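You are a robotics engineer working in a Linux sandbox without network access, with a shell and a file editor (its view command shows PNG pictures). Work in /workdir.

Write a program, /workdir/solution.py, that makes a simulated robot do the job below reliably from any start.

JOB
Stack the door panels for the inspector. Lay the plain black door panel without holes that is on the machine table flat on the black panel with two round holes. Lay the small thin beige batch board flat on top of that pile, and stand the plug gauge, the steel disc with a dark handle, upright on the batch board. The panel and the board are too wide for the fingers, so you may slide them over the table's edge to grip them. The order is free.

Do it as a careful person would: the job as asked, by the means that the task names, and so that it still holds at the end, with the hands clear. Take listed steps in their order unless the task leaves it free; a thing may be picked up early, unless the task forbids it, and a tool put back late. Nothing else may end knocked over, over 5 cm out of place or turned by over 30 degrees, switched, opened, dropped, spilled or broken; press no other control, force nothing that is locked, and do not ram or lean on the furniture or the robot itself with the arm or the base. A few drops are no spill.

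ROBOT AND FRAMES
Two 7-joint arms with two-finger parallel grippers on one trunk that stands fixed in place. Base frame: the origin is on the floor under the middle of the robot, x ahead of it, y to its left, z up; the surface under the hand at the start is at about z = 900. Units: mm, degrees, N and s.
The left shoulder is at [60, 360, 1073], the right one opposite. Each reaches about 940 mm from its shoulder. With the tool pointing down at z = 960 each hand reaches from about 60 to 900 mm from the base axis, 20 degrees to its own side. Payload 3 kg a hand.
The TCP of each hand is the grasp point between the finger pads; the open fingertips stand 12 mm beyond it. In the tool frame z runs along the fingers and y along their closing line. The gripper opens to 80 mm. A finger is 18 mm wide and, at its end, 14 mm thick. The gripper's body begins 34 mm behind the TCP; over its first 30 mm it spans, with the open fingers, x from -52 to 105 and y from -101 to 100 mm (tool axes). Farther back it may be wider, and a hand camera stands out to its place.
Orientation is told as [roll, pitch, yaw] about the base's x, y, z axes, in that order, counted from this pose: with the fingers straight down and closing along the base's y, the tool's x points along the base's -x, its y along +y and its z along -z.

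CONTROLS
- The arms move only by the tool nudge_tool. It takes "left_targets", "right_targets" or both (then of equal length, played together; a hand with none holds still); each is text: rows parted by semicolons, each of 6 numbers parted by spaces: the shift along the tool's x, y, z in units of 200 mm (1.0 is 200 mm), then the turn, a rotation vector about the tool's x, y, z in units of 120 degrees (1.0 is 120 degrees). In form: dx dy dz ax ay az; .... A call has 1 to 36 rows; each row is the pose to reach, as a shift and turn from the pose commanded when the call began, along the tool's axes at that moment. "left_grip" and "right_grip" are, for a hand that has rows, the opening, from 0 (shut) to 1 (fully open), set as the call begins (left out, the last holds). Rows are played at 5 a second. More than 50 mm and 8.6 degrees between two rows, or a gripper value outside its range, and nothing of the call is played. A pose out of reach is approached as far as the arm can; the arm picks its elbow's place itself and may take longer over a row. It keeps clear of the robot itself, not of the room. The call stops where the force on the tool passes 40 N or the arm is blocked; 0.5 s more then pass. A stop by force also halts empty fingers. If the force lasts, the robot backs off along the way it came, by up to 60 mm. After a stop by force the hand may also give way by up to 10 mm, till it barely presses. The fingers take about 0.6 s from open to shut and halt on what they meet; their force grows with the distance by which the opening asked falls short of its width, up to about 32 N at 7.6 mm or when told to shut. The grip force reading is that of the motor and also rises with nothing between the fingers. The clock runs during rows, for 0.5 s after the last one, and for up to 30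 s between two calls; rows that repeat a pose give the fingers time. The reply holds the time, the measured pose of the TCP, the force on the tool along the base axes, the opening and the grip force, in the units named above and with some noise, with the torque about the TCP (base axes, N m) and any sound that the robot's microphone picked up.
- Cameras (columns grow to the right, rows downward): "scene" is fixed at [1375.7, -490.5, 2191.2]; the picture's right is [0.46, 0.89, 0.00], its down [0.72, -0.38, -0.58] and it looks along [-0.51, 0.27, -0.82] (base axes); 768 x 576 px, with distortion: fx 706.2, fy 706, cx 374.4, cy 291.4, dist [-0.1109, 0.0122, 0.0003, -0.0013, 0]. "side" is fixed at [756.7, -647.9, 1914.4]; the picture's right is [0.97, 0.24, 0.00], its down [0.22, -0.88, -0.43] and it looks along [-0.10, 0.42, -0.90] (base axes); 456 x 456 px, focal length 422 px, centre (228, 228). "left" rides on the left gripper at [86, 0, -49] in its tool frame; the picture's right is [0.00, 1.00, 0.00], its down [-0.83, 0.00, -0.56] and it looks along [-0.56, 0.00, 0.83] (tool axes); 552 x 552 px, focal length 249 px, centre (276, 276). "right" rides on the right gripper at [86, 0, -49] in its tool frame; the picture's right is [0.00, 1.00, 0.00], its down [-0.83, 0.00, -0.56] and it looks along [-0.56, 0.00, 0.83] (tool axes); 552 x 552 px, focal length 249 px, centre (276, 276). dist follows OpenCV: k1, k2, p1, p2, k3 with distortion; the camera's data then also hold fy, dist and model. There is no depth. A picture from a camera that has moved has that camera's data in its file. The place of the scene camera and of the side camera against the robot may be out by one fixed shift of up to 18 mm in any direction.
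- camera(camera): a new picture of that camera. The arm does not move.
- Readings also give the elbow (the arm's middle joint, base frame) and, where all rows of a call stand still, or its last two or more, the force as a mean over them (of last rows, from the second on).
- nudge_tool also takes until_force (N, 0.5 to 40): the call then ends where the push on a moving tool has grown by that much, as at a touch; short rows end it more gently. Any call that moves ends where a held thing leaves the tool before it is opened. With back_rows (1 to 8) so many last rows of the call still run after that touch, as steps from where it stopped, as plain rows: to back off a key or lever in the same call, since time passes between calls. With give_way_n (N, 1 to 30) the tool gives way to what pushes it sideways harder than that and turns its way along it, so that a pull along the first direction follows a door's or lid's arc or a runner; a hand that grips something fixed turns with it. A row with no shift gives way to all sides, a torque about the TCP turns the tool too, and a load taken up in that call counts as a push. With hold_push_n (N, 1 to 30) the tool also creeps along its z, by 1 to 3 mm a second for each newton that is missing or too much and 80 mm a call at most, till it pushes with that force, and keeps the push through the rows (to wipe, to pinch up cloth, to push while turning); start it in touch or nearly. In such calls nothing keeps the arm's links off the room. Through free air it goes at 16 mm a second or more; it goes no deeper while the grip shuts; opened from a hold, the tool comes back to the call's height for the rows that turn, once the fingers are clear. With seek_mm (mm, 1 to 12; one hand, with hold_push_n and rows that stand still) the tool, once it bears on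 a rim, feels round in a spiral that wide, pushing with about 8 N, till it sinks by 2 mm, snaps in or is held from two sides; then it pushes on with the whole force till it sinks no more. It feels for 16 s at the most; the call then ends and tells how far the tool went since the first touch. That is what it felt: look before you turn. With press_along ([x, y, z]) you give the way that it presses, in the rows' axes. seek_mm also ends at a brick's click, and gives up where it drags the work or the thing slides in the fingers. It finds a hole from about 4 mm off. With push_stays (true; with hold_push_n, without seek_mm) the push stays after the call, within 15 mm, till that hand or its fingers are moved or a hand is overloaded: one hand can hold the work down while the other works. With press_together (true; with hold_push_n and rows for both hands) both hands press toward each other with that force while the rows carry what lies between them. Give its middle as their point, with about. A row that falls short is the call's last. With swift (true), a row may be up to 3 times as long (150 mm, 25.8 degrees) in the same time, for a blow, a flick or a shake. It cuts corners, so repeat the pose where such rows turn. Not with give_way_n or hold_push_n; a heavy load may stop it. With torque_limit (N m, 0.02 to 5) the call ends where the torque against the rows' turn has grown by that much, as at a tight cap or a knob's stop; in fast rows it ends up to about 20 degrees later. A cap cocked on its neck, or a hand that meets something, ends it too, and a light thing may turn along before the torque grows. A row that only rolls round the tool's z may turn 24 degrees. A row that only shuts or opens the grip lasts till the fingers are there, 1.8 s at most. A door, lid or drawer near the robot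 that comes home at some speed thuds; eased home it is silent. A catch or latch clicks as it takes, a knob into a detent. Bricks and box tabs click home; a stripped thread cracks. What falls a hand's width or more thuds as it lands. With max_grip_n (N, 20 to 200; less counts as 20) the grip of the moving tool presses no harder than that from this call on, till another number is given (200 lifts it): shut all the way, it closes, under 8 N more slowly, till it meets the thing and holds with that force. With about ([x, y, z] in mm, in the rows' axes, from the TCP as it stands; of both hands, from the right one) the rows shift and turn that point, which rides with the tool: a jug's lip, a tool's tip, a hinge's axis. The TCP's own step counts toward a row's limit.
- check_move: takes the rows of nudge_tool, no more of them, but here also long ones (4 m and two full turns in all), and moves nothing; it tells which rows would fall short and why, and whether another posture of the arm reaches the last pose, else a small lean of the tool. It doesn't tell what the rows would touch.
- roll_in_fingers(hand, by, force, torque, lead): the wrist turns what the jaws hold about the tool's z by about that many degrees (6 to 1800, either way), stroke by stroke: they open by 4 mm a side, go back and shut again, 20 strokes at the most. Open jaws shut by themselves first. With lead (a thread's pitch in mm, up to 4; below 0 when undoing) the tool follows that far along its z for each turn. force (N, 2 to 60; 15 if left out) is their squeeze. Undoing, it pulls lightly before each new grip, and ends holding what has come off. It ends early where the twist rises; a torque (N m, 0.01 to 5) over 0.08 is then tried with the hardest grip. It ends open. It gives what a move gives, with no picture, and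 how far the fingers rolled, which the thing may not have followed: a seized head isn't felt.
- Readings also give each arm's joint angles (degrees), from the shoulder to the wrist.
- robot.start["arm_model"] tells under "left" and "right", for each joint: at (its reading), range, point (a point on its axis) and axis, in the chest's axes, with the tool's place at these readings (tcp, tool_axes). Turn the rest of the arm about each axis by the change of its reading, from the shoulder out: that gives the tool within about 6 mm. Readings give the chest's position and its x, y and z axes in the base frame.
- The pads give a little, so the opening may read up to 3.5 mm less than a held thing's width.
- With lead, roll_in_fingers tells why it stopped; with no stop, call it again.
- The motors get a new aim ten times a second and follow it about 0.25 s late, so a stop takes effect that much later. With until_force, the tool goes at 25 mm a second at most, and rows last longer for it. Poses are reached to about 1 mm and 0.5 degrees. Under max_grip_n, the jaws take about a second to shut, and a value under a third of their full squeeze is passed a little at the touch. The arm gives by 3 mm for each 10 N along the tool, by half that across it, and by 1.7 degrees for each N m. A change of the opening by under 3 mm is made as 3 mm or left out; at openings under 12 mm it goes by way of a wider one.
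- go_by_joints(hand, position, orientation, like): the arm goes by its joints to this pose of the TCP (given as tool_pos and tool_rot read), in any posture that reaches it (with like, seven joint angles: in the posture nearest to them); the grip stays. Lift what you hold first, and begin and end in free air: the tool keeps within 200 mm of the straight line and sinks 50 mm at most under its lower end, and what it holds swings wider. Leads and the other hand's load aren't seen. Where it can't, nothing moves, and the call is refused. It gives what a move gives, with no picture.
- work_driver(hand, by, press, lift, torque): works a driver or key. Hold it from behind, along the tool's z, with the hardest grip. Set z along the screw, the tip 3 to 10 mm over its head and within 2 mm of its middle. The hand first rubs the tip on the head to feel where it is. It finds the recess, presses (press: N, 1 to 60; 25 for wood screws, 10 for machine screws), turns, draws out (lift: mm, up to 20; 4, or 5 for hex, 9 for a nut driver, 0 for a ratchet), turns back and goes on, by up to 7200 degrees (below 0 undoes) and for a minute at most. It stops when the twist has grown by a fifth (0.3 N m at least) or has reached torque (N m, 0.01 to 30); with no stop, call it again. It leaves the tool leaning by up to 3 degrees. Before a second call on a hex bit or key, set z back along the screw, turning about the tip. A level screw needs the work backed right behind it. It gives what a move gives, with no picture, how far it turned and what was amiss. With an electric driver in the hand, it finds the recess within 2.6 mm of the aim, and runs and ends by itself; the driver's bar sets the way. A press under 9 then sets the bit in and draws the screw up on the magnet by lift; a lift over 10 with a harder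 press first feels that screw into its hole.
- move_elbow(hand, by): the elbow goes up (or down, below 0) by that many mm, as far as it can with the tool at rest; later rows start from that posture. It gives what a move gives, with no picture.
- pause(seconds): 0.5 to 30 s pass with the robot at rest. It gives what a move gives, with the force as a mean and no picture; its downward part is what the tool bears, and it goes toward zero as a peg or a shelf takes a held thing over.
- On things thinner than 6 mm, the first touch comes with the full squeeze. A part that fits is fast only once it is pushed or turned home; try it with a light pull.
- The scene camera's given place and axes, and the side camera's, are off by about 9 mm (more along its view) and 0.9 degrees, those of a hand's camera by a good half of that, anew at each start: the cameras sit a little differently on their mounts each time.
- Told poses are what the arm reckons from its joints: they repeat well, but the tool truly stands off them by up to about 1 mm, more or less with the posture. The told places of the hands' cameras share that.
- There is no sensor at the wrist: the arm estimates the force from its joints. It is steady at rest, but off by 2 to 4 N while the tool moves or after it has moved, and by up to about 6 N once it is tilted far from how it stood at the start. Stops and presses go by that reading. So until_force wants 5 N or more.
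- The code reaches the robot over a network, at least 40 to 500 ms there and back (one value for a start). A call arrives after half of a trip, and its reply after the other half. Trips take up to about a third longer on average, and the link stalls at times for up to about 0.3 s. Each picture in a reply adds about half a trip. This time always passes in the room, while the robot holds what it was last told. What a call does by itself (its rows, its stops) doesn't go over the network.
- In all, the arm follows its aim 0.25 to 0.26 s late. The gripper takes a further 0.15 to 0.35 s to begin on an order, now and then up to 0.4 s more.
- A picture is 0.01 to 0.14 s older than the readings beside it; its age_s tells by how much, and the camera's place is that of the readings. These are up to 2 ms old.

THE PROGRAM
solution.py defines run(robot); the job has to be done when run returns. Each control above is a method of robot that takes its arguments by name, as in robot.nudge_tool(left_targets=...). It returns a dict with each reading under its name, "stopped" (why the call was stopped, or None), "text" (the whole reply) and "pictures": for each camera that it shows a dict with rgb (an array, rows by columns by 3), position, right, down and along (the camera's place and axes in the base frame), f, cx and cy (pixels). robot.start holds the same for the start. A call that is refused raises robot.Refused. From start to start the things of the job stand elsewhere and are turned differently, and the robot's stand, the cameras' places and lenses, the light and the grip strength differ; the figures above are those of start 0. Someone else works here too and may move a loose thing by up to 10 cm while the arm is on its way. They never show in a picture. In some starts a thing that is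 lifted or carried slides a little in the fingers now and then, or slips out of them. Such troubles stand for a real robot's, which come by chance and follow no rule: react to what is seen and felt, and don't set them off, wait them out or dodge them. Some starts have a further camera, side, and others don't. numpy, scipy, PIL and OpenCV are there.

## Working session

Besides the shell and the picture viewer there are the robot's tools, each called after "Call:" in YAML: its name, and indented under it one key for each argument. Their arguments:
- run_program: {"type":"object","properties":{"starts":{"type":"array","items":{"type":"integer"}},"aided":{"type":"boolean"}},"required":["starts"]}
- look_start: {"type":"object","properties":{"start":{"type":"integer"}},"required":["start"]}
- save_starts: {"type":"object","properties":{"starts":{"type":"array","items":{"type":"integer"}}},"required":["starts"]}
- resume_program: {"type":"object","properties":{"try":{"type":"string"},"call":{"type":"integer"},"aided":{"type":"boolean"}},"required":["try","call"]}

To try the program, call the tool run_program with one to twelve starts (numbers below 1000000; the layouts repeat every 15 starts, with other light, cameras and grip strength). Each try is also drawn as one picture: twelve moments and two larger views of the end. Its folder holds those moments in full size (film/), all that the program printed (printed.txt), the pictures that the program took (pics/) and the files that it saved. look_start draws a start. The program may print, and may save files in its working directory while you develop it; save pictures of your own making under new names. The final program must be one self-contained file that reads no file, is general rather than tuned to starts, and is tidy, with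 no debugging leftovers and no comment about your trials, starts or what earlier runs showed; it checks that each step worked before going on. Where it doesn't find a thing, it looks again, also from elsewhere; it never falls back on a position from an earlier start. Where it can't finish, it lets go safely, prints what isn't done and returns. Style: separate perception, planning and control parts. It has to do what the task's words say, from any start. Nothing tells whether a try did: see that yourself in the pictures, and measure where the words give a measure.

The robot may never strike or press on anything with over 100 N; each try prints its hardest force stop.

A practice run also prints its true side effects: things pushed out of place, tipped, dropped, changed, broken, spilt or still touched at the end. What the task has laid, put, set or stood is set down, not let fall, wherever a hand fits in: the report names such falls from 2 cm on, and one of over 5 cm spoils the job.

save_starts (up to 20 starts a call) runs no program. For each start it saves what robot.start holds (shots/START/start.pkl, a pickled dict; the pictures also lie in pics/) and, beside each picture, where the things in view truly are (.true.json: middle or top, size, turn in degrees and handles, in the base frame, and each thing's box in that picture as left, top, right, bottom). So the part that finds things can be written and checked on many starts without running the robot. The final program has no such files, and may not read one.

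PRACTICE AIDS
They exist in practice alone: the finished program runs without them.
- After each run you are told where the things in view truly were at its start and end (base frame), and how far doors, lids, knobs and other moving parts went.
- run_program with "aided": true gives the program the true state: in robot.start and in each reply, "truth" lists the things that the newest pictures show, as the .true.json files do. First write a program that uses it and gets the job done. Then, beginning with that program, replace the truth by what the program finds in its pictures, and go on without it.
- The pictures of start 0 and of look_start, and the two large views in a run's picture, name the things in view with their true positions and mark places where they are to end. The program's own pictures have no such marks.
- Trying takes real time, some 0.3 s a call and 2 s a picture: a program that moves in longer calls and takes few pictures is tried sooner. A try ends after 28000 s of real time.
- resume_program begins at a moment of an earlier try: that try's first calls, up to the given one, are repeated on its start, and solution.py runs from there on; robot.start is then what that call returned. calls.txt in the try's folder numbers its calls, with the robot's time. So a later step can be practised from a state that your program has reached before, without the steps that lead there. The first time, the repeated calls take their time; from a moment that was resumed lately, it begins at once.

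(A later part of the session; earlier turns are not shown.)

```bash
cd /workdir && cat parts/70_control.py; cat dev/harness.py dev/data.py dev/calib.py dev/tstart.py dev/par.sh dev/show.py dev/aided.py dev/notes.sh
```

```text
# ======================================================================================
# Control: the arms
# ======================================================================================

class Setback(Exception):
    """A step has not worked; the job goes on from a new look at the table."""


class Body:
    """The robot's controls and its latest readings."""

    def __init__(self, robot):
        self.robot, self.readings = robot, dict(robot.start)
        chest = frame(robot.start["chest position"], np.array(robot.start["chest axes"], float).T)
        self.arms = {hand: Arm(self, hand, ArmModel(robot.start["arm_model"][hand], chest)) for hand in HANDS}

    def call(self, control, **arguments):
        reply = getattr(self.robot, control)(**arguments)
        self.readings.update(reply)
        return reply

    def other(self, hand):
        return self.arms[HANDS[1 - HANDS.index(hand)]]


class Arm:
    """One arm, moved through tool poses of the base frame."""

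    ROWS_PER_CALL = 36
    STRAY = 10.0            # degrees by which a joint may leave a planned way

    def __init__(self, body, hand, model):
        self.body, self.hand, self.model = body, hand, model
        self.aim = self.pose            # the commanded pose
        self.opening = self.width       # the commanded opening
        self.strength = None            # the grip force that it reads when shut on nothing
        self.least_width = None         # while it holds something: under this width the thing is gone

    def _reading(self, name):
        return self.body.readings[f"{self.hand}_{name}"]

    @property
    def pose(self):
        turn = Rotation.from_euler("xyz", self._reading("tool_rot"), degrees=True)
        return frame(self._reading("tool_pos"), turn.as_matrix() @ TOOL_DOWN)

    @property
    def posture(self):
        return np.array(self._reading("joint angles"), float)

    @property
    def width(self):
        return self._reading("width")

    @property
    def grip_force(self):
        return self._reading("gripper_force")

    @property
    def is_holding(self):
        return self.least_width is not None

    def _check_hold(self):
        if self.is_holding and self.width < self.least_width:
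            self.least_width = None
            raise Setback("the held thing has slipped out of the fingers")

    def play(self, poses, **options):
        """Plays poses as rows; tells whether all of them were reached."""
        while len(poses):
            relative = inverse(self.aim) @ poses[:self.ROWS_PER_CALL]
            turns = Rotation.from_matrix(relative[:, :3, :3]).as_rotvec(degrees=True)
            count = max(1, leading(np.linalg.norm(turns, axis=1) < 100))
            rows = np.column_stack([relative[:count, :3, 3] / 200, turns[:count] / 120])
            reply = self.body.call("nudge_tool", **options, **{
                f"{self.hand}_targets": "; ".join(" ".join(f"{number:.5f}" for number in row) for row in rows),
                f"{self.hand}_grip": min(1.0, self.opening / FULL_OPENING)})
            cut_short = bool(reply["stopped"]) or any("out of reach" in key for key in reply)
            self.aim = self.pose if cut_short else poses[count - 1]
            self._check_hold()
            if cut_short:
                return False
            poses = poses[count:]
        return True

    def try_move(self, poses, step=25.0, turn=5.0, **options):
        return self.play(interpolate(self.aim, poses, step, turn), **options)

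    def move(self, poses, step=25.0, turn=5.0, **options):
        if not self.try_move(poses, step, turn, **options):
            raise Setback(f"the {self.hand} hand was held up on its way")

    def persist(self, poses, step, turn, unless=lambda: False):
        """Goes through the poses; where a jolt stops the hand, it goes on gently from there."""
        steps = interpolate(self.aim, poses, step, turn)
        for _ in range(4):
            if self.play(steps) or unless():
                return
            nearest = np.argmin([sum(pose_gap(self.aim, pose)) for pose in steps])
            steps = np.concatenate([interpolate(self.aim, steps[nearest:nearest + 1], 1.0, turn), steps[nearest + 1:]])
        raise Setback(f"the {self.hand} hand is held up again and again")

    def set_opening(self, opening, rows=4):
        """Opens or shuts the fingers and gives them time for it."""
        self.opening = opening
        self.play(np.array([self.aim] * rows))

    def try_grip(self):
        self.set_opening(0.0, rows=6)
        self.strength = max(self.grip_force, 5.0)
        self.set_opening(FULL_OPENING)

    def take_hold(self, thickness):
        """Shuts the fingers; tells whether they hold something of about that thickness."""
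        self.set_opening(0.0, rows=7)
        if thickness - 4.5 <= self.width <= thickness + 6:
            self.least_width = self.width / 2
        return self.is_holding

    def let_go(self, *openings):
        self.least_width = None
        for opening in openings:
            self.set_opening(opening, rows=3)

    def travel(self, space, way):
        """Follows a planned way: by rows where the arm keeps to it by itself, else by its joints."""
        pace = 1.0 if space.load is None else 0.6
        way = self._paced(space, way, pace)
        while len(way):
            tools = self.model.tools(way)
            needed = np.minimum(np.minimum.accumulate(space.clearance(way)), min(15, space.clearance(self.posture[None])[0])) - 6
            path, clearance = space.follow(self.posture[None], tools[None, :self.ROWS_PER_CALL])
            free = clearance[0] >= needed[:self.ROWS_PER_CALL]
            count = leading(free & (np.abs(path[0] - way[:self.ROWS_PER_CALL]).max(1) < self.STRAY))
            if count < min(4, len(way)):
                hopped = self._hop_along(space, way, needed, 25 * pace)
                if hopped:
                    way = way[hopped:]
                    continue
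                count = leading(free[:4])
            if not count:
                raise Setback(f"the {self.hand} arm does not follow its way")
            self.move(tools[:count], 45, 7.5)
            way = way[count:]

    def _paced(self, space, way, pace):
        """The way cut into the steps of one row each; they are shorter where it is narrow."""
        way = np.concatenate([[self.posture], way[1:] if len(way) > 1 else way])
        tools = self.model.tools(way)
        gaps = np.array([pose_gap(a, b) for a, b in itertools.pairwise(tools)]) / (38, 6)
        rows = np.maximum(gaps.max(1), np.abs(np.diff(way, axis=0)).max(1) / 6)
        rows /= np.minimum(pace, np.clip(space.clearance(way[1:]) / AMPLE, 0.4, 1))
        marks = np.concatenate([[0], np.cumsum(rows + 1e-6)])
        wanted = np.linspace(0, marks[-1], math.ceil(marks[-1]) + 1)[1:]
        return np.column_stack([np.interp(wanted, marks, joint) for joint in way.T])

    def _hop_along(self, space, way, needed, longest):
        """Goes by the joints as far along the way as a free straight line leads; gives how far."""
        for count in range(max(1, leading(np.abs(way - self.posture).max(1) <= longest)), 0, -1):
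            line = np.linspace(self.posture, way[count - 1], 8)
            level = np.abs(space.levelled(line) - line).max() < 4
            if count == 1 or level and space.clearance(line).min() >= needed[count - 1] + 3:
                return count if self.hop(way[count - 1]) else 0
        return 0

    def hop(self, posture):
        """Goes to a nearby posture by the joints; tells whether the robot agreed to that."""
        tool = self.model.tool(posture)
        turn = Rotation.from_matrix(tool[:3, :3] @ TOOL_DOWN).as_euler("xyz", degrees=True)
        try:
            reply = self.body.call("go_by_joints", hand=self.hand, position=tool[:3, 3].tolist(),
                                   orientation=turn.tolist(), like=posture.tolist())
        except self.body.robot.Refused:
            return False
        self.aim = self.pose if reply["stopped"] else tool
        self._check_hold()
        if reply["stopped"]:
            raise Setback(f"the {self.hand} arm was held up on its way")
        return True
"""Development harness: logs calls, and can stand in the truth for perception."""
import sys,os,pickle,time,traceback
os.environ.setdefault('OMP_NUM_THREADS','1')
sys.path.insert(0,'/workdir/dev')
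import numpy as np, sol, truth as T
from sol import *
NAMES={v:k for k,v in T.NAMES.items()}
def on_trolley(tap,t,rep):
    if t['name']!='door panel': return False
    if not hasattr(tap,'machine') or callable(tap.machine):
        c=[x['centre'] for x in rep['truth'] if x['name']=='bored door panel'][0]
        tap.number=int(np.argmin([np.linalg.norm(T.layout(k).bored.middle-c) for k in range(15)])); tap.machine=T.layout(tap.number).machine
    return apply(inverse(tap.machine),t['centre'])[1]>650
class Tap:
    """Wraps the robot; keeps every reply (without pixels) and the latest truth."""
    def __init__(s,robot):
        s.r=robot; s.start=robot.start; s.Refused=robot.Refused; s.log=[]; s.true={}; s.fresh=set(); s.active=None; s.n=-1; s.note('start',{},robot.start)
    def note(s,name,args,rep):
        e={k:v for k,v in rep.items() if k not in('pictures','text')}
        e['pictures']={c:{k:v for k,v in p.items() if k!='rgb'} for c,p in rep.get('pictures',{}).items()}
        s.log.append((name,args,e)); s.n+=1
        e['truth']=[t for t in rep.get('truth',[]) if t['name'] in NAMES and not on_trolley(s,t,rep)]
        for t in e['truth']:
            old=s.true.get(NAMES.get(t['name']))
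            if old and NAMES[t['name']]!=s.active and np.linalg.norm(np.subtract(old['centre'],t['centre']))>4: print('   [%d] MOVED %s'%(s.n,NAMES[t['name']]),old['centre'],'->',t['centre'],old['yaw'],t['yaw'],t['tilt'])
            if t['name'] in NAMES: s.true[NAMES[t['name']]]=t; s.fresh.add(NAMES[t['name']])
        if rep.get('stopped') and 'as much as was asked' not in str(rep['stopped']): print('   [%d] %s'%(s.n,rep['stopped'].split('(the readings')[0].replace('the force on the tool passed its limit','force')[:110]))
        for k in rep:
            if 'out of reach' in k or 'sound' in k or 'heard' in k: print('   [%d] %s: %s'%(s.n,k,rep[k]))
    def __getattr__(s,name):
        def f(**a):
            try: rep=getattr(s.r,name)(**a)
            except s.Refused as e:
                print('   refused',name,str(e)[:150]); s.log.append((name,a,None)); s.n+=1; raise
            s.note(name,a,rep); return rep
        return f
def tblock(t):
    b=T.block(t)
    if t['name']=='plug gauge': return Block(b.pose,GAUGE_SIZE)
    return Block(b.pose,BOARD_SIZE if 'board' in t['name'] else PANEL_SIZE)
def layout_number(tap):
    c=np.array(tap.true['bored']['centre']); return int(np.argmin([np.linalg.norm(T.layout(s).bored.middle-c) for s in range(15)]))
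class TruthSight:
    def __init__(s,tap):
        s.tap=tap; s.n=layout_number(tap); s.layout=T.layout(s.n); s.sure=set(); s.held=set(); print('layout',s.n)
    def is_sure(s,name): return name in s.sure
    def expect(s,name,thing):
        s.tap.log.append(('expect',name,None if thing is None else thing.pose))
        s.tap.active=name
        s.sure.discard(name); s.layout=replace(s.layout,**{name:thing}); (s.held.add if thing is None else s.held.discard)(name)
    def study(s,views):
        for n in s.tap.fresh:
            t=s.tap.true[n]; old=getattr(s.layout,n); new=tblock(t)
            if n in s.held: print('   held',n,t['centre'],t['yaw'],t['tilt'],t['foot_top_z']); continue
            if old is None or np.linalg.norm(old.middle-new.middle)>.7 or abs(wrap(old.yaw-new.yaw,180))>.5 and n!='gauge':
                print('   true',n,t['centre'],t['yaw'],'tilt',t['tilt'],'off',old is not None and (np.round(apply(inverse(old.pose),new.middle),1).tolist(),round(wrap(new.yaw-old.yaw,180),1)),'u %.0f'%s.layout.depth_of(new.middle))
            s.layout=replace(s.layout,**{n:new})
            for c,p in views.items():
                if c in HANDS and len(views)<4:
                    d=new.middle-p['position']
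                    if 150<np.linalg.norm(d)<480 and unit(d)@p['along']>.85: s.sure.add(n)
        s.tap.fresh=set()
        if s.tap.active in s.sure: s.tap.active=None
def run_with(robot,make_sight,body=lambda job:job.run()):
    import contextlib
    tap=Tap(robot); t=time.time(); err=''
    with open('notes.txt','w',buffering=1) as f, contextlib.redirect_stdout(f):
        try: body(Job(Body(tap),make_sight(tap)))
        except Exception: err=traceback.format_exc(); print(err)
    pickle.dump(tap.log,open('log.pkl','wb'))
    txt=open('notes.txt').read()
    print('END calls %d real %.0f steps %d setbacks %d %s'%(len(tap.log),time.time()-t,txt.count('STEP'),txt.count('Setback:'),err[-200:]))
def run_truth(robot): run_with(robot,TruthSight)
"""Recorded runs as sequences of glances and expectations (development only)."""
import sys,pickle,glob,os,re; sys.path.insert(0,'/workdir/dev')
import numpy as np, cv2, truth as T, sol
from sol import *
NAMES={v:k for k,v in T.NAMES.items()}
SIZES={'plain':PANEL_SIZE,'bored':PANEL_SIZE,'board':BOARD_SIZE,'gauge':GAUGE_SIZE}
def number(run): return int(re.search(r'start(\d+)',run).group(1))
def events(run,pixels=True):
    """yields ('glance',call,pictures,readings,truth) and ('expect',name,pose)"""
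    log=pickle.load(open(run+'/log.pkl','rb')); n=-1; pics={}; true={}; read={}; M=T.layout(number(run)).machine
    files=[f for f in sorted(glob.glob(run+'/pics/[0-9]*.png')) if not os.path.basename(f).startswith('000')]
    for name,args,rep in log+[('end',None,None)]:
        if pics and (name!='camera' or first==0 or args['camera'] in pics): yield 'glance',first,pics,dict(read),dict(true); pics={}
        if name=='expect': yield 'expect',args,rep; continue
        n+=1
        if rep is None: continue
        read.update(rep)
        for t in rep.get('truth',[]):
            if t['name'] in NAMES and apply(inverse(M),t['centre'])[1]<650: true[NAMES[t['name']]]=t
        for c,p in rep['pictures'].items():
            if not pics: first=n
            p=dict(p); p['file']=f'{run}/pics/000_{c}.png' if n==0 else files.pop(0); assert p['file'].endswith(c+'.png')
            if pixels: p['rgb']=cv2.imread(p['file'])[...,::-1].copy()
            pics[c]=p
def glances(run,pixels=True): return [e for e in events(run,pixels) if e[0]=='glance']
RUNS=sorted(glob.glob('/workdir/runs/02[245]_start*'),key=number)
"""Mount errors of the recorded runs, from the true places of the things."""
from data import *
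import time
SH=SHAPES
ORDER=['bored','plain','board','gauge']
def tblock(n,t): return Block(flat_frame(*t['centre'],t['yaw']),SIZES[n])
def arms(s,read):
    ms=T.models(s%15); return {h:robot_balls(ms[h],read[h+'_joint angles']) for h in HANDS}
def rawpose(read,h): return frame(read[h+'_tool_pos'],Rotation.from_euler('xyz',read[h+'_tool_rot'],degrees=True).as_matrix()@TOOL_DOWN)
HIDE=["near bit","far bit","near head","far head","head carriers","carrier arms","control box","gantry"]
def hiders(s,read):
    A=arms(s,read); balls=np.concatenate([A[h] for h in HANDS]+[moved_balls(rawpose(read,h),HAND_BALLS) for h in HANDS]); balls[:,3]+=10
    return [Block.spanning(rawpose(read,h),(-20,13),(-105,105),(-60,15)) for h in HANDS],balls
def depths(v,s,read,true,name):
    L=T.layout(s)
    if not hasattr(v,'base'):
        blocks,balls=hiders(s,read); v.robot=np.minimum(v.box_depths(blocks),v.ball_depths(balls))
        v.base=np.minimum(v.robot,v.box_depths([L.part(p).grown(MACHINE_PARTS[p][3]*.85) for p in HIDE]))
    above=[tblock(n,true[n]).grown(3) for n in ORDER[ORDER.index(name)+1:] if n in true] if name in ORDER else [tblock(n,t).grown(3) for n,t in true.items()]
    return np.where(np.isfinite(v.box_depths(above)),0,v.robot if name=='machine' else v.base)
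def usable(true): return {n:t for n,t in true.items() if t['tilt']<1 and t['centre'][2]<(990 if n=='gauge' else 942)}
def holding(read): return any(read[h+'_width']<40 for h in HANDS)
if __name__=='__main__':
  out={}
  for r in RUNS:
    s=number(r); G=glances(r); B=Belief(); t0=time.time()
    for _,call,pics,read,true in G:
        if holding(read): continue
        V=[View(c,p,B.mount(c)) for c,p in pics.items() if p['position'][2]>960]
        for n,t in usable(true).items():
            pl=np.array([*t['centre'][:2],t['yaw']])
            if n not in B.parts or np.abs(B.guess[B.parts[n]]-pl).max()>.3: B.begin(n,pl,(.3,.3,.1))
            S=[Matcher(v,SH[n],frame((0,0,t['centre'][2])),depths(v,s,read,true,n)).near(pl,50 if call<25 and v.camera not in HANDS else 14) for v in V]
            S=[g for g in S if g.is_whole]
            if S: B.add(n,S)
    out[s]={c:B[c].copy() for c in G[0][2]}; _,offs=B._equations(list(B.sightings.values())); res=np.linalg.norm(offs.reshape(-1,3),axis=1)
    print(s,len(res),'med %.1f >4: %d %.0fs'%(np.median(res),(res>4).sum(),time.time()-t0),' '.join('%s %s'%(c[:2],np.round(e,1).tolist()) for c,e in out[s].items() if s in(0,1,11)),flush=True)
  pickle.dump(out,open('/workdir/out/mounts.pkl','wb'))
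from calib import *
from frames import start
def err(L,Tr,n):
    a,b=(L.machine,Tr.machine) if n=='machine' else (getattr(L,n) and getattr(L,n).pose,getattr(Tr,n).pose)
    if a is None: return '%s -'%n[:2]
    d=Tr.machine[:3,:3].T@(a[:3,3]-b[:3,3]); y=wrap(place_of(a)[2]-place_of(b)[2],SH[n].period or 1e-9)
    return '%s %.0f,%.0f%s%s'%(n[:2],d[0],d[1],' %.1fd'%y if abs(y)>.6 else '',' z%.0f!'%d[2] if abs(d[2])>3 else '')+('!!' if np.abs(d).max()>25 or abs(y)>4 else '')
if __name__=='__main__':
  for s in map(int,sys.argv[1:]):
    d=start(s); t0=time.time(); S=Sight(); S.study(d['pictures'],*hiders(s,d)); L=S.layout; Tr=T.layout(s)
    print(s,'%.0fs doubt %.0f |'%(time.time()-t0,L.doubt),' | '.join(err(L,Tr,n)+('*' if S.is_sure(n) else '') for n in SH),flush=True)
#!/bin/bash
# par.sh script args... : runs the script on two halves of the args
export OMP_NUM_THREADS=1 OPENBLAS_NUM_THREADS=1; cd /workdir/dev; s=$1; shift; a=(); b=(); i=0
for x in "$@"; do if (( i++ % 2 )); then b+=($x); else a+=($x); fi; done
python3 $s "${a[@]}" > /tmp/a.txt 2>&1 & python3 $s "${b[@]}" > /tmp/b.txt 2>&1; wait; cat /tmp/a.txt /tmp/b.txt | sort -s -n -k1,1
"""Overlays for perception work."""
from calib import *
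from overlay import sheet
from frames import start
def draw(im,m,place,k=1):
    poses=m._poses(place[None]); (w,),(sh,),(ma,),q=m._match(poses,0.); x,y,z,*_,facing=m._edges(poses,m.shape.edges); v=m.view
    for i in range(len(w)):
        if not facing[0,i] or z[0,i]<30: continue
        p=(np.array([x[0,i],y[0,i]])*v.focus+v.centre+.5)*k-.5
        if np.abs(p).max()<5000: cv2.circle(im,tuple(np.int32(p*16)),14,(0,120,255) if not sh[i] else (0,255,0) if ma[i]>.5 else (255,0,0),-1,cv2.LINE_AA,4)
    return q[0]
def overlay(S,pics,hid,cams,label='',names=('bored','plain','board','gauge'),k=1,edges=False):
    L=S.layout; ims=[]
    for c in cams:
        if c not in pics: continue
        v=View(c,pics[c],S.belief.mount(c)); d0=np.minimum(v.box_depths(hid[0]),v.ball_depths(hid[1]))
        d=np.minimum(d0,v.box_depths([L.part(n).grown(.85*MACHINE_PARTS[n][3]) for n in HIDING_PARTS])); im=v.rgb.copy(); txt=label+' '+c
        if edges: im[v.gaps[:DIRECTIONS].min(0)==0]=(255,255,0)
        im=cv2.resize(im,None,fx=k,fy=k)
        for n in names:
            pose=L.machine if n=='machine' else getattr(L,n) and getattr(L,n).pose
            if pose is None: continue
            m=Finder(n,L,[v],[d0 if n=='machine' else d]).matchers(pose)[0]; draw(im,m,place_of(pose),k); g=m.sighting(place_of(pose)); txt+=' %s %.2f/%.1f'%(n[:3],g.quality,g.share)
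        cv2.putText(im,txt,(4,14),0,.42,(0,0,0),3); cv2.putText(im,txt,(4,14),0,.42,(255,255,0),1); ims.append(im)
    return ims
if __name__=='__main__':
    ims=[]
    for a in sys.argv[1:]:
        s,*cams=a.split(','); d=start(int(s)); S=Sight(); h=hiders(int(s),d); S.study(d['pictures'],*h); ims+=overlay(S,d['pictures'],h,cams,s)
    sheet(ims,3 if max(i.shape[1] for i in ims)<600 else 2,'/workdir/out/sheet.png')
import sys; sys.path.insert(0,'/workdir/dev')
from harness import *
def run(robot): run_with(robot,TruthSight)
#!/bin/bash
# compact view of a run's notes
for d in "$@"; do echo "== $d"; grep -vE "^(STEP look_at|layout|  touched|  slid|landed|lowered|eased|lifted|held|stood|   held|   true (board|gauge|plain).*tilt [1-9])" $d/notes.txt | cut -c1-170; done
```

```bash
cd /workdir && cat parts/50_space.py parts/52_motion.py
```

```text
# ======================================================================================
# Planning: free space
# ======================================================================================

def ball_grid(size, spacing):
    """Balls that stand for a flat thing or a post of this size: place and radius."""
    radius = min(size) / 2
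    lines = [np.linspace(radius - s / 2, s / 2 - radius, math.ceil((s - 2 * radius) / spacing) + 1)
             for s in size]
    return np.array([(*place, radius) for place in itertools.product(*lines)])


def moved_balls(pose, balls):
    return np.column_stack([apply(pose, balls[:, :3]), balls[:, 3]])


def ball_middles(poses, balls):
    """The middles of balls that ride on a frame, for many poses of it."""
    return balls[:, :3] @ poses[:, :3, :3].transpose(0, 2, 1) + poses[:, None, :3, 3]


def ball_gaps(middles, radii, other_middles, other_radii):
    """The least gap between two sets of balls, for many postures."""
    middles, other_middles = middles.astype(np.float32), other_middles.astype(np.float32)
    squares = (dot(middles, middles)[..., :, None] + dot(other_middles, other_middles)[..., None, :]
               - 2 * middles @ np.swapaxes(other_middles, -1, -2))
    return (np.sqrt(np.maximum(squares, 0)) - (radii[:, None] + other_radii).astype(np.float32)).min((1, 2))


def hand_balls(opening=FULL_OPENING):
    finger = FINGER_BALLS + (0, opening / 2, 0, 0)
    return np.concatenate([HAND_BALLS, finger, finger * (1, -1, 1, 1)])


def robot_balls(model, posture):
    """Balls that fill an arm and its hand where they are."""
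    middles, tools = model.balls(np.array([posture], float))
    return np.concatenate([np.column_stack([middles[0], ARM_BALLS[:, 4]]), moved_balls(tools[0], hand_balls()[::3])])


class Obstacles:
    """Rounded boxes, and how far balls are from them."""

    def __init__(self, blocks_and_radii):
        blocks, radii = zip(*blocks_and_radii)
        inverses = np.array([inverse(block.pose) for block in blocks], np.float32)
        self.turns = inverses[:, :3, :3].transpose(1, 0, 2).reshape(-1, 3)
        self.shifts = inverses[:, :3, 3].T.reshape(-1, 1)
        self.halves = (np.array([block.size for block in blocks], np.float32) / 2).T.reshape(-1, 1)
        self.radii = np.array(radii, np.float32)[:, None]

    @staticmethod
    def of(layout, leave_out=(), gauge_margin=8):
        parts = {name: (layout.part(name), part[3]) for name, part in MACHINE_PARTS.items()}
        parts |= {name: (thing, gauge_margin if name == "gauge" else 1) for name, thing in layout.things().items()}
        return Obstacles([(block, radius + layout.doubt) for name, (block, radius) in parts.items()
                          if name not in leave_out])

    def distance(self, points):
        beyond = self.turns @ points.reshape(-1, 3).T.astype(np.float32)
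        beyond += self.shifts
        np.abs(beyond, out=beyond)
        beyond -= self.halves
        np.maximum(beyond, 0, out=beyond)
        beyond *= beyond
        gaps = np.sqrt(beyond.reshape(3, len(self.radii), -1).sum(0)) - self.radii
        return gaps.min(0).reshape(points.shape[:-1])

    def clearance(self, middles, radii):
        """The least gap between the boxes and each set of balls (sets x balls x 3)."""
        return np.concatenate([(self.distance(middles[first:first + 64]) - radii).min(1)
                               for first in range(0, len(middles), 64)])

    def clearance_of(self, balls, poses):
        """The least gap between the boxes and balls that ride on a frame, for each pose of it."""
        return self.clearance(ball_middles(poses, balls), balls[:, 3])


@dataclass(frozen=True)
class Load:
    """A held thing and the rules for carrying it."""
    balls: np.ndarray           # in the tool frame
    level_axis: int             # this axis of the tool stays level
    upward: np.ndarray          # this direction of the tool frame stays near the vertical,
    most_lean: float            # within so many degrees


class Space:
    """The room that one arm moves in: tells how much clearance its poses and postures have."""

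    ARM_MARGIN = 10.0           # kept between the arm and the room
    OTHER_ARM_MARGIN = 40.0
    JOINT_MARGIN = 6.0          # degrees kept from the joints' ends
    MOST_STRAIN = 28.0          # near this, the arm is too close to a singular posture
    BASE = ARM_BALLS[:, 0] <= 2
    UPPER = ARM_BALLS[:, 0] <= 4
    WRIST = ARM_BALLS[:, 3] >= 560
    STAND = Obstacles([(Block.spanning(np.eye(4), *ranges), 10) for ranges in STAND])

    def __init__(self, hand, model, layout, other_arm, load=None):
        """other_arm are the balls that fill the other arm."""
        self.hand, self.model, self.layout, self.load = hand, model, layout, load
        self.other_arm = other_arm
        self.room = Obstacles.of(layout)
        self.riders = np.concatenate([hand_balls()[::2]] + ([] if load is None else [load.balls[::2]]))

    def without(self, *names):
        return Space(self.hand, self.model, self.layout.without(*names), self.other_arm, self.load)

    def holding(self, load):
        return Space(self.hand, self.model, self.layout, self.other_arm, load)

    def hand_clearance(self, tools, opening=FULL_OPENING):
        return self.room.clearance_of(hand_balls(opening), tools)

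    def arm_clearance(self, postures):
        """The clearance of the arm from the room, and of arm, hand and load from the robot."""
        arm, tools = self.model.balls(postures)
        radii = ARM_BALLS[:, 4]
        riders = ball_middles(tools, self.riders)
        outer = np.concatenate([arm[:, ~self.BASE], riders], axis=1)
        outer_radii = np.concatenate([radii[~self.BASE], self.riders[:, 3]])
        other = self.other_arm
        return np.min([
            self.room.clearance(arm[:, ~self.BASE], radii[~self.BASE] + self.ARM_MARGIN),
            self.STAND.clearance(outer, outer_radii),
            ball_gaps(arm[:, self.BASE], radii[self.BASE], arm[:, self.WRIST], radii[self.WRIST]) - 10,
            ball_gaps(arm[:, self.UPPER], radii[self.UPPER], riders, self.riders[:, 3]) - 15,
            ball_gaps(outer, outer_radii, other[:, :3], other[:, 3]) - self.OTHER_ARM_MARGIN,
            (self.model.limit_margin(postures) - self.JOINT_MARGIN) * 4], axis=0)

    def load_clearance(self, tools):
        """How well the load keeps off the room, and stays upright and low over the table."""
        middles = tools[:, :3, :3] @ self.load.balls[:, :3].mean(0) + tools[:, :3, 3]
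        lean = np.degrees(np.arccos(np.clip(tools[:, 2, :3] @ self.load.upward, -1, 1)))
        return np.min([self.room.clearance_of(self.load.balls, tools), (self.load.most_lean - lean) * 3,
                       10 + self.layout.depth_of(middles) / 5,
                       10 + (self.layout.table_height + 330 - middles[:, 2]) / 10], axis=0)

    def tool_clearance(self, tools):
        free = self.hand_clearance(tools)
        return free if self.load is None else np.minimum(free, self.load_clearance(tools))

    def clearance(self, postures):
        return np.minimum(self.arm_clearance(postures), self.tool_clearance(self.model.tools(postures)))

    def levelled(self, postures):
        """The nearest postures in which the load is level."""
        for _ in range(0 if self.load is None else 3):
            links = self.model.links(postures)
            level = links[:, 6, :3, :3] @ self.model.tool_at_zero[:3, self.load.level_axis]
            axes = np.einsum("njab,jb->nja", links[:, :, :3, :3], self.model.axes)
            slopes = axes[..., 0] * level[:, None, 1] - axes[..., 1] * level[:, None, 0]
            motion = slopes / JOINT_LEVERS
            postures = postures - np.degrees(motion * (level[:, 2] / (dot(motion, slopes) + 1e-4))[:, None])
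        return postures

    def postures_for(self, tools, least=0.0, spacing=8.0):
        """The free postures that reach these tool poses: number of the pose, posture, clearance."""
        source, postures = self.model.solve(np.asarray(tools), spacing)
        if not len(source):
            return source, postures, np.zeros(0)
        clearance = self.arm_clearance(postures)
        free = clearance >= least
        return source[free], postures[free], clearance[free]

    def follow(self, postures, steps):
        """Where the arm's controller takes postures along steps of tool poses (one row for each).

        Gives the postures and the least clearance so far at every step; a run is given up, with a
        clearance of minus infinity, after it has met something or fallen behind.
        """
        path = np.zeros(steps.shape[:2] + (7,))
        clearance = np.full(steps.shape[:2], -np.inf)
        running, least = np.arange(len(postures)), np.full(len(postures), np.inf)
        for index in range(steps.shape[1]):
            if not len(running):
                break
            postures, strain = self.model.track(postures, steps[running, index])
            least = np.min([least, self.arm_clearance(postures), (self.MOST_STRAIN - strain) * 2], axis=0)
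            path[running, index], clearance[running, index] = postures, least
            going = least > -self.ARM_MARGIN
            running, postures, least = running[going], postures[going], least[going]
        return path, clearance
# ======================================================================================
# Planning: motions of one arm
# ======================================================================================

JOINT_LEVERS = np.array([9.0, 9.0, 6.0, 7.0, 3.5, 4.0, 2.0])    # mm that the arm moves for a degree
AMPLE = 25.0                # a clearance of this many mm is all that is asked for


def joint_distance(a, b):
    return np.abs(a - b) @ JOINT_LEVERS


def tightness(clearance):
    """The cost of having less than ample clearance."""
    lack = np.clip(AMPLE - clearance, 0, 1e3)
    return 1.5 * lack + lack ** 2 / 5


@dataclass
class Course:
    """Named legs of tool poses that a hand goes through one after the other."""
    legs: dict
    cost: float = 0.0
    opening: float = FULL_OPENING
    manner: object = None       # how the hand slides the thing
    place: np.ndarray = None    # where the thing lies that the course picks up
    outcome: np.ndarray = None  # the pose in which the course leaves the thing

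    @cached_property
    def steps(self):
        poses = [pose for leg in self.legs.values() for pose in leg]
        return np.concatenate([poses[:1], interpolate(poses[0], poses[1:])]) if poses[1:] else np.array(poses)


@dataclass
class Fit:
    """A course, and postures in which an arm can go through it."""
    hand: str
    course: Course
    postures: np.ndarray
    clearance: float

    @property
    def cost(self):
        return self.course.cost + tightness(self.clearance)


def padded(runs):
    """Runs of poses as one array; the shorter ones stand still at their ends."""
    longest = max(len(run) for run in runs)
    return np.array([run[np.minimum(np.arange(longest), len(run) - 1)] for run in runs])


def starting_postures(space, tools, most):
    """For each tool pose up to so many free postures that differ well: numbers and postures."""
    source, postures, clearance = space.postures_for(np.reshape(tools, (-1, 4, 4)), least=2.0, spacing=6.0)
    chosen = []
    for number in np.unique(source):
        own = np.flatnonzero(source == number)
        worth = np.minimum(clearance[own], 2 * AMPLE) + AMPLE
        apart = np.full(len(own), 1e4)
        for _ in range(min(most, len(own))):
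            best = np.argmax(apart * worth)
            chosen.append(own[best])
            apart = np.minimum(apart, joint_distance(postures[own], postures[own[best]]))
    return source[chosen], postures[chosen]


def fit_courses(space, courses, most=8):
    """All found ways in which the arm can go through one of the courses, the best first."""
    if not courses:
        return []
    reached, _, _ = space.postures_for([course.steps[-1] for course in courses])
    courses = [courses[number] for number in np.unique(reached)]
    if not courses:
        return []
    source, postures = starting_postures(space, [course.steps[0] for course in courses], most)
    paths, clearance = space.follow(postures, padded([course.steps for course in courses])[source])
    fits = [Fit(space.hand, courses[number], path[:len(courses[number].steps)], least)
            for number, path, least in zip(source, paths, clearance[:, -1]) if least >= 0]
    return sorted(fits, key=lambda fit: fit.cost)


def course_clearance(space, posture, steps):
    """The least clearance of the arm when it goes through the steps from this posture."""
    return space.follow(np.array([posture]), steps[None])[1][0, -1]


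class Router:
    """Finds a way from one of the starts to one of the goals by growing a tree from either side.

    Its lines are straight between postures, bent only to keep a load level.
    """

    STEP = 40.0

    def __init__(self, space, starts, goals, wanted, random):
        self.space, self.wanted, self.random = space, wanted, random
        self.starts, self.goals = np.array(starts), np.array(goals)
        self.ends = np.concatenate([self.starts, self.goals])
        self.at_ends = space.clearance(self.ends)

    def find(self, rounds):
        """The postures of a way in short steps and the numbers of its start and goal, or None."""
        trees = [[[start] for start in self.starts], [[goal] for goal in self.goals]]
        side, grown, aims = 0, trees[0], [np.zeros((0, 7))] * 2
        for round_ in range(2 * rounds):
            ways = self._join(grown, trees[1 - side])
            if ways:
                way = min(ways, key=self._length)
                way = self._shorten(way if side == 0 else way[::-1])
                return (way, int(joint_distance(self.starts, way[0]).argmin()),
                        int(joint_distance(self.goals, way[-1]).argmin()))
            if round_ % 10 == 0:
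                more = self._free_postures()
                aims = [np.concatenate([own, more]) for own in aims]
            side = round_ % 2
            if not len(aims[side]):
                break
            grown, aims[side] = self._grow(trees[side], trees[1 - side], aims[side])
        return None

    @staticmethod
    def _length(way):
        return np.linalg.norm(np.diff(way, axis=0) * JOINT_LEVERS, axis=1).sum()

    def _spare(self, postures):
        """The clearance beyond what is needed; near the way's ends less will do."""
        needed = (self.at_ends - 2 + 0.03 * joint_distance(postures[:, None], self.ends)).min(1)
        return self.space.clearance(postures) - np.minimum(needed, self.wanted)

    def _lines(self, starts, ends):
        """The free beginning of each line, as postures, and whether that is all of it."""
        counts = np.ceil(joint_distance(starts, ends) / self.STEP).astype(int) + 1
        postures = self.space.levelled(np.concatenate(
            [np.linspace(start, end, count + 1) for start, end, count in zip(starts, ends, counts)]))
        free = self._spare(postures) >= 0
        free[1:] &= joint_distance(postures[1:], postures[:-1]) < 2.5 * self.STEP
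        firsts = np.cumsum(counts + 1)[:-1]
        return [(line[1:], True) if ok[1:].all() else (line[1:1 + np.argmin(ok[1:])], False)
                for line, ok in zip(np.split(postures, firsts), np.split(free, firsts))]

    def _creep(self, stems, aims, steps=14, tries=8):
        """Lengthens branches toward their aims by small steps that feel round what is in the way."""
        branches, going = [list(stem) for stem in stems], np.arange(len(stems))
        for _ in range(steps):
            tips = np.array([branches[number][-1] for number in going])
            left = (aims[going] - tips) * JOINT_LEVERS
            moves = unit(unit(left + 1e-6)[:, None] + self.random.normal(0, 0.5, (len(going), tries, 7)))
            trials = self.space.levelled((tips[:, None] + 0.7 * self.STEP * moves / JOINT_LEVERS).reshape(-1, 7))
            spare, trials = self._spare(trials).reshape(-1, tries), trials.reshape(-1, tries, 7)
            gain = (np.linalg.norm(left, axis=1)[:, None]
                    - np.linalg.norm((aims[going, None] - trials) * JOINT_LEVERS, axis=2))
            worth = np.where(spare >= 0, gain + 1.5 * np.minimum(spare, 12), -np.inf)
            for number, trial, value in zip(going, trials, worth):
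                if value.max() > 0:
                    branches[number].append(trial[value.argmax()])
            going = going[worth.max(1) > 0]
            if not len(going):
                break
        return branches

    @staticmethod
    def _nearest(tree, postures):
        tips = spatial.cKDTree([branch[-1] * JOINT_LEVERS for branch in tree])
        distances, numbers = tips.query(postures * JOINT_LEVERS, p=1)
        return [tree[number] for number in numbers], distances

    def _join(self, branches, other_tree):
        """Reaches from the other tree toward the branches; gives the ways that this completes."""
        stems, distances = self._nearest(other_tree, np.array([branch[-1] for branch in branches]))
        branches, stems = zip(*[(branches[number], stems[number]) for number in np.argsort(distances)[:4]])
        aims = np.array([branch[-1] for branch in branches])
        for _ in range(2):
            lines = self._lines(np.array([stem[-1] for stem in stems]), aims)
            stems = [stem + list(line) for stem, (line, _) in zip(stems, lines)]
            ways = [np.array(branch[:-1] + stem[::-1]) for branch, stem, (_, whole) in zip(branches, stems, lines)
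                    if whole]
            if ways:
                return ways
            stems = self._creep(stems, aims)
        other_tree += stems
        return []

    def _free_postures(self, count=1200):
        """Free postures whose tools are scattered around the straight ways between the ends."""
        space, random = self.space, self.random
        first, last = (random.choice(space.model.tools(ends), count) for ends in (self.starts, self.goals))
        places = first[:, :3, 3] + random.random((count, 1)) * (last - first)[:, :3, 3]
        places += random.normal((0, 0, 50), (80, 80, 70), (count, 3))
        axes = np.where(random.random((count, 1, 1)) < 0.5, first, last)[:, :3, :3]
        tilt_axis = np.eye(3)[1 if space.load is None else space.load.level_axis]
        tools = frames(places, turn_about(UP, random.normal(0, 50, count)) @ axes
                       @ turn_about(tilt_axis, random.normal(0, 30, count)))
        tools = tools[space.tool_clearance(tools) > self.wanted + 4]
        source, postures, _ = space.postures_for(tools, self.wanted + 4, spacing=15.0)
        return postures[random.random(len(source)) < 5 / np.bincount(source)[source]]

    def _grow(self, tree, other_tree, aims, count=10):
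        """Adds branches toward some of the aims, those near both trees first; gives the rest too."""
        stems, distances = self._nearest(tree, aims)
        order = distances * self.random.uniform(0.7, 1.5, len(aims)) + 0.6 * self._nearest(other_tree, aims)[1]
        chosen = np.argsort(order + 1e4 * (distances < 4 * self.STEP))[:count]
        grown = self._creep([stems[number] for number in chosen], aims[chosen], steps=22)
        tree += grown
        return grown, np.delete(aims, chosen, axis=0)

    def _shorten(self, way):
        for round_ in range(16):
            firsts = self.random.integers(0, len(way), 6)
            pairs = np.column_stack([firsts, np.minimum(firsts + self.random.integers(4, 40, 6), len(way) - 1)])
            if round_ < 3:
                pairs[0, 0], pairs[1, 1] = 0, len(way) - 1
            lines = self._lines(*way[pairs.T])
            free_from, parts = 0, []
            for (first, last), (line, whole) in sorted(zip(pairs, lines), key=lambda cut: tuple(cut[0])):
                if whole and free_from <= first < last:
                    parts += [way[free_from:first + 1], line[:-1]]
                    free_from = last
            way = np.concatenate(parts + [way[free_from:]])
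        return way


def plan_approach(space, start, fits, random):
    """A way to the beginning of one of the fits, by their cost and nearness: way and fit, or None."""
    fits = sorted(fits, key=lambda fit: fit.cost + joint_distance(start, fit.postures[0]) / 60)
    for count, wanted, rounds in ((2, AMPLE, 4), (8, AMPLE, 15), (30, AMPLE / 2, 40), (30, 4, 60)):
        goals = [fit.postures[0] for fit in fits[:count]]
        found = goals and Router(space, [start], goals, wanted, random).find(rounds)
        if found:
            return found[0], fits[found[2]]
    return None


def rest_fits(space):
    """Postures in which an idle arm is folded up beside the robot."""
    postures = np.array([(turn, lean, 0, bend, 0, 180 - bend - lean, 0)
                         for turn in range(-150, -30, 10) for lean, bend in ((-30, 130), (-45, 140), (-20, 110))],
                        float)
    fits = [Fit(space.hand, Course({"rest": [space.model.tool(posture)]}, abs(posture[0] + 100) + max(0, 80 - gap)),
                posture[None], gap) for posture, gap in zip(postures, space.clearance(postures)) if gap >= AMPLE]
    return sorted(fits, key=lambda fit: fit.cost)
```

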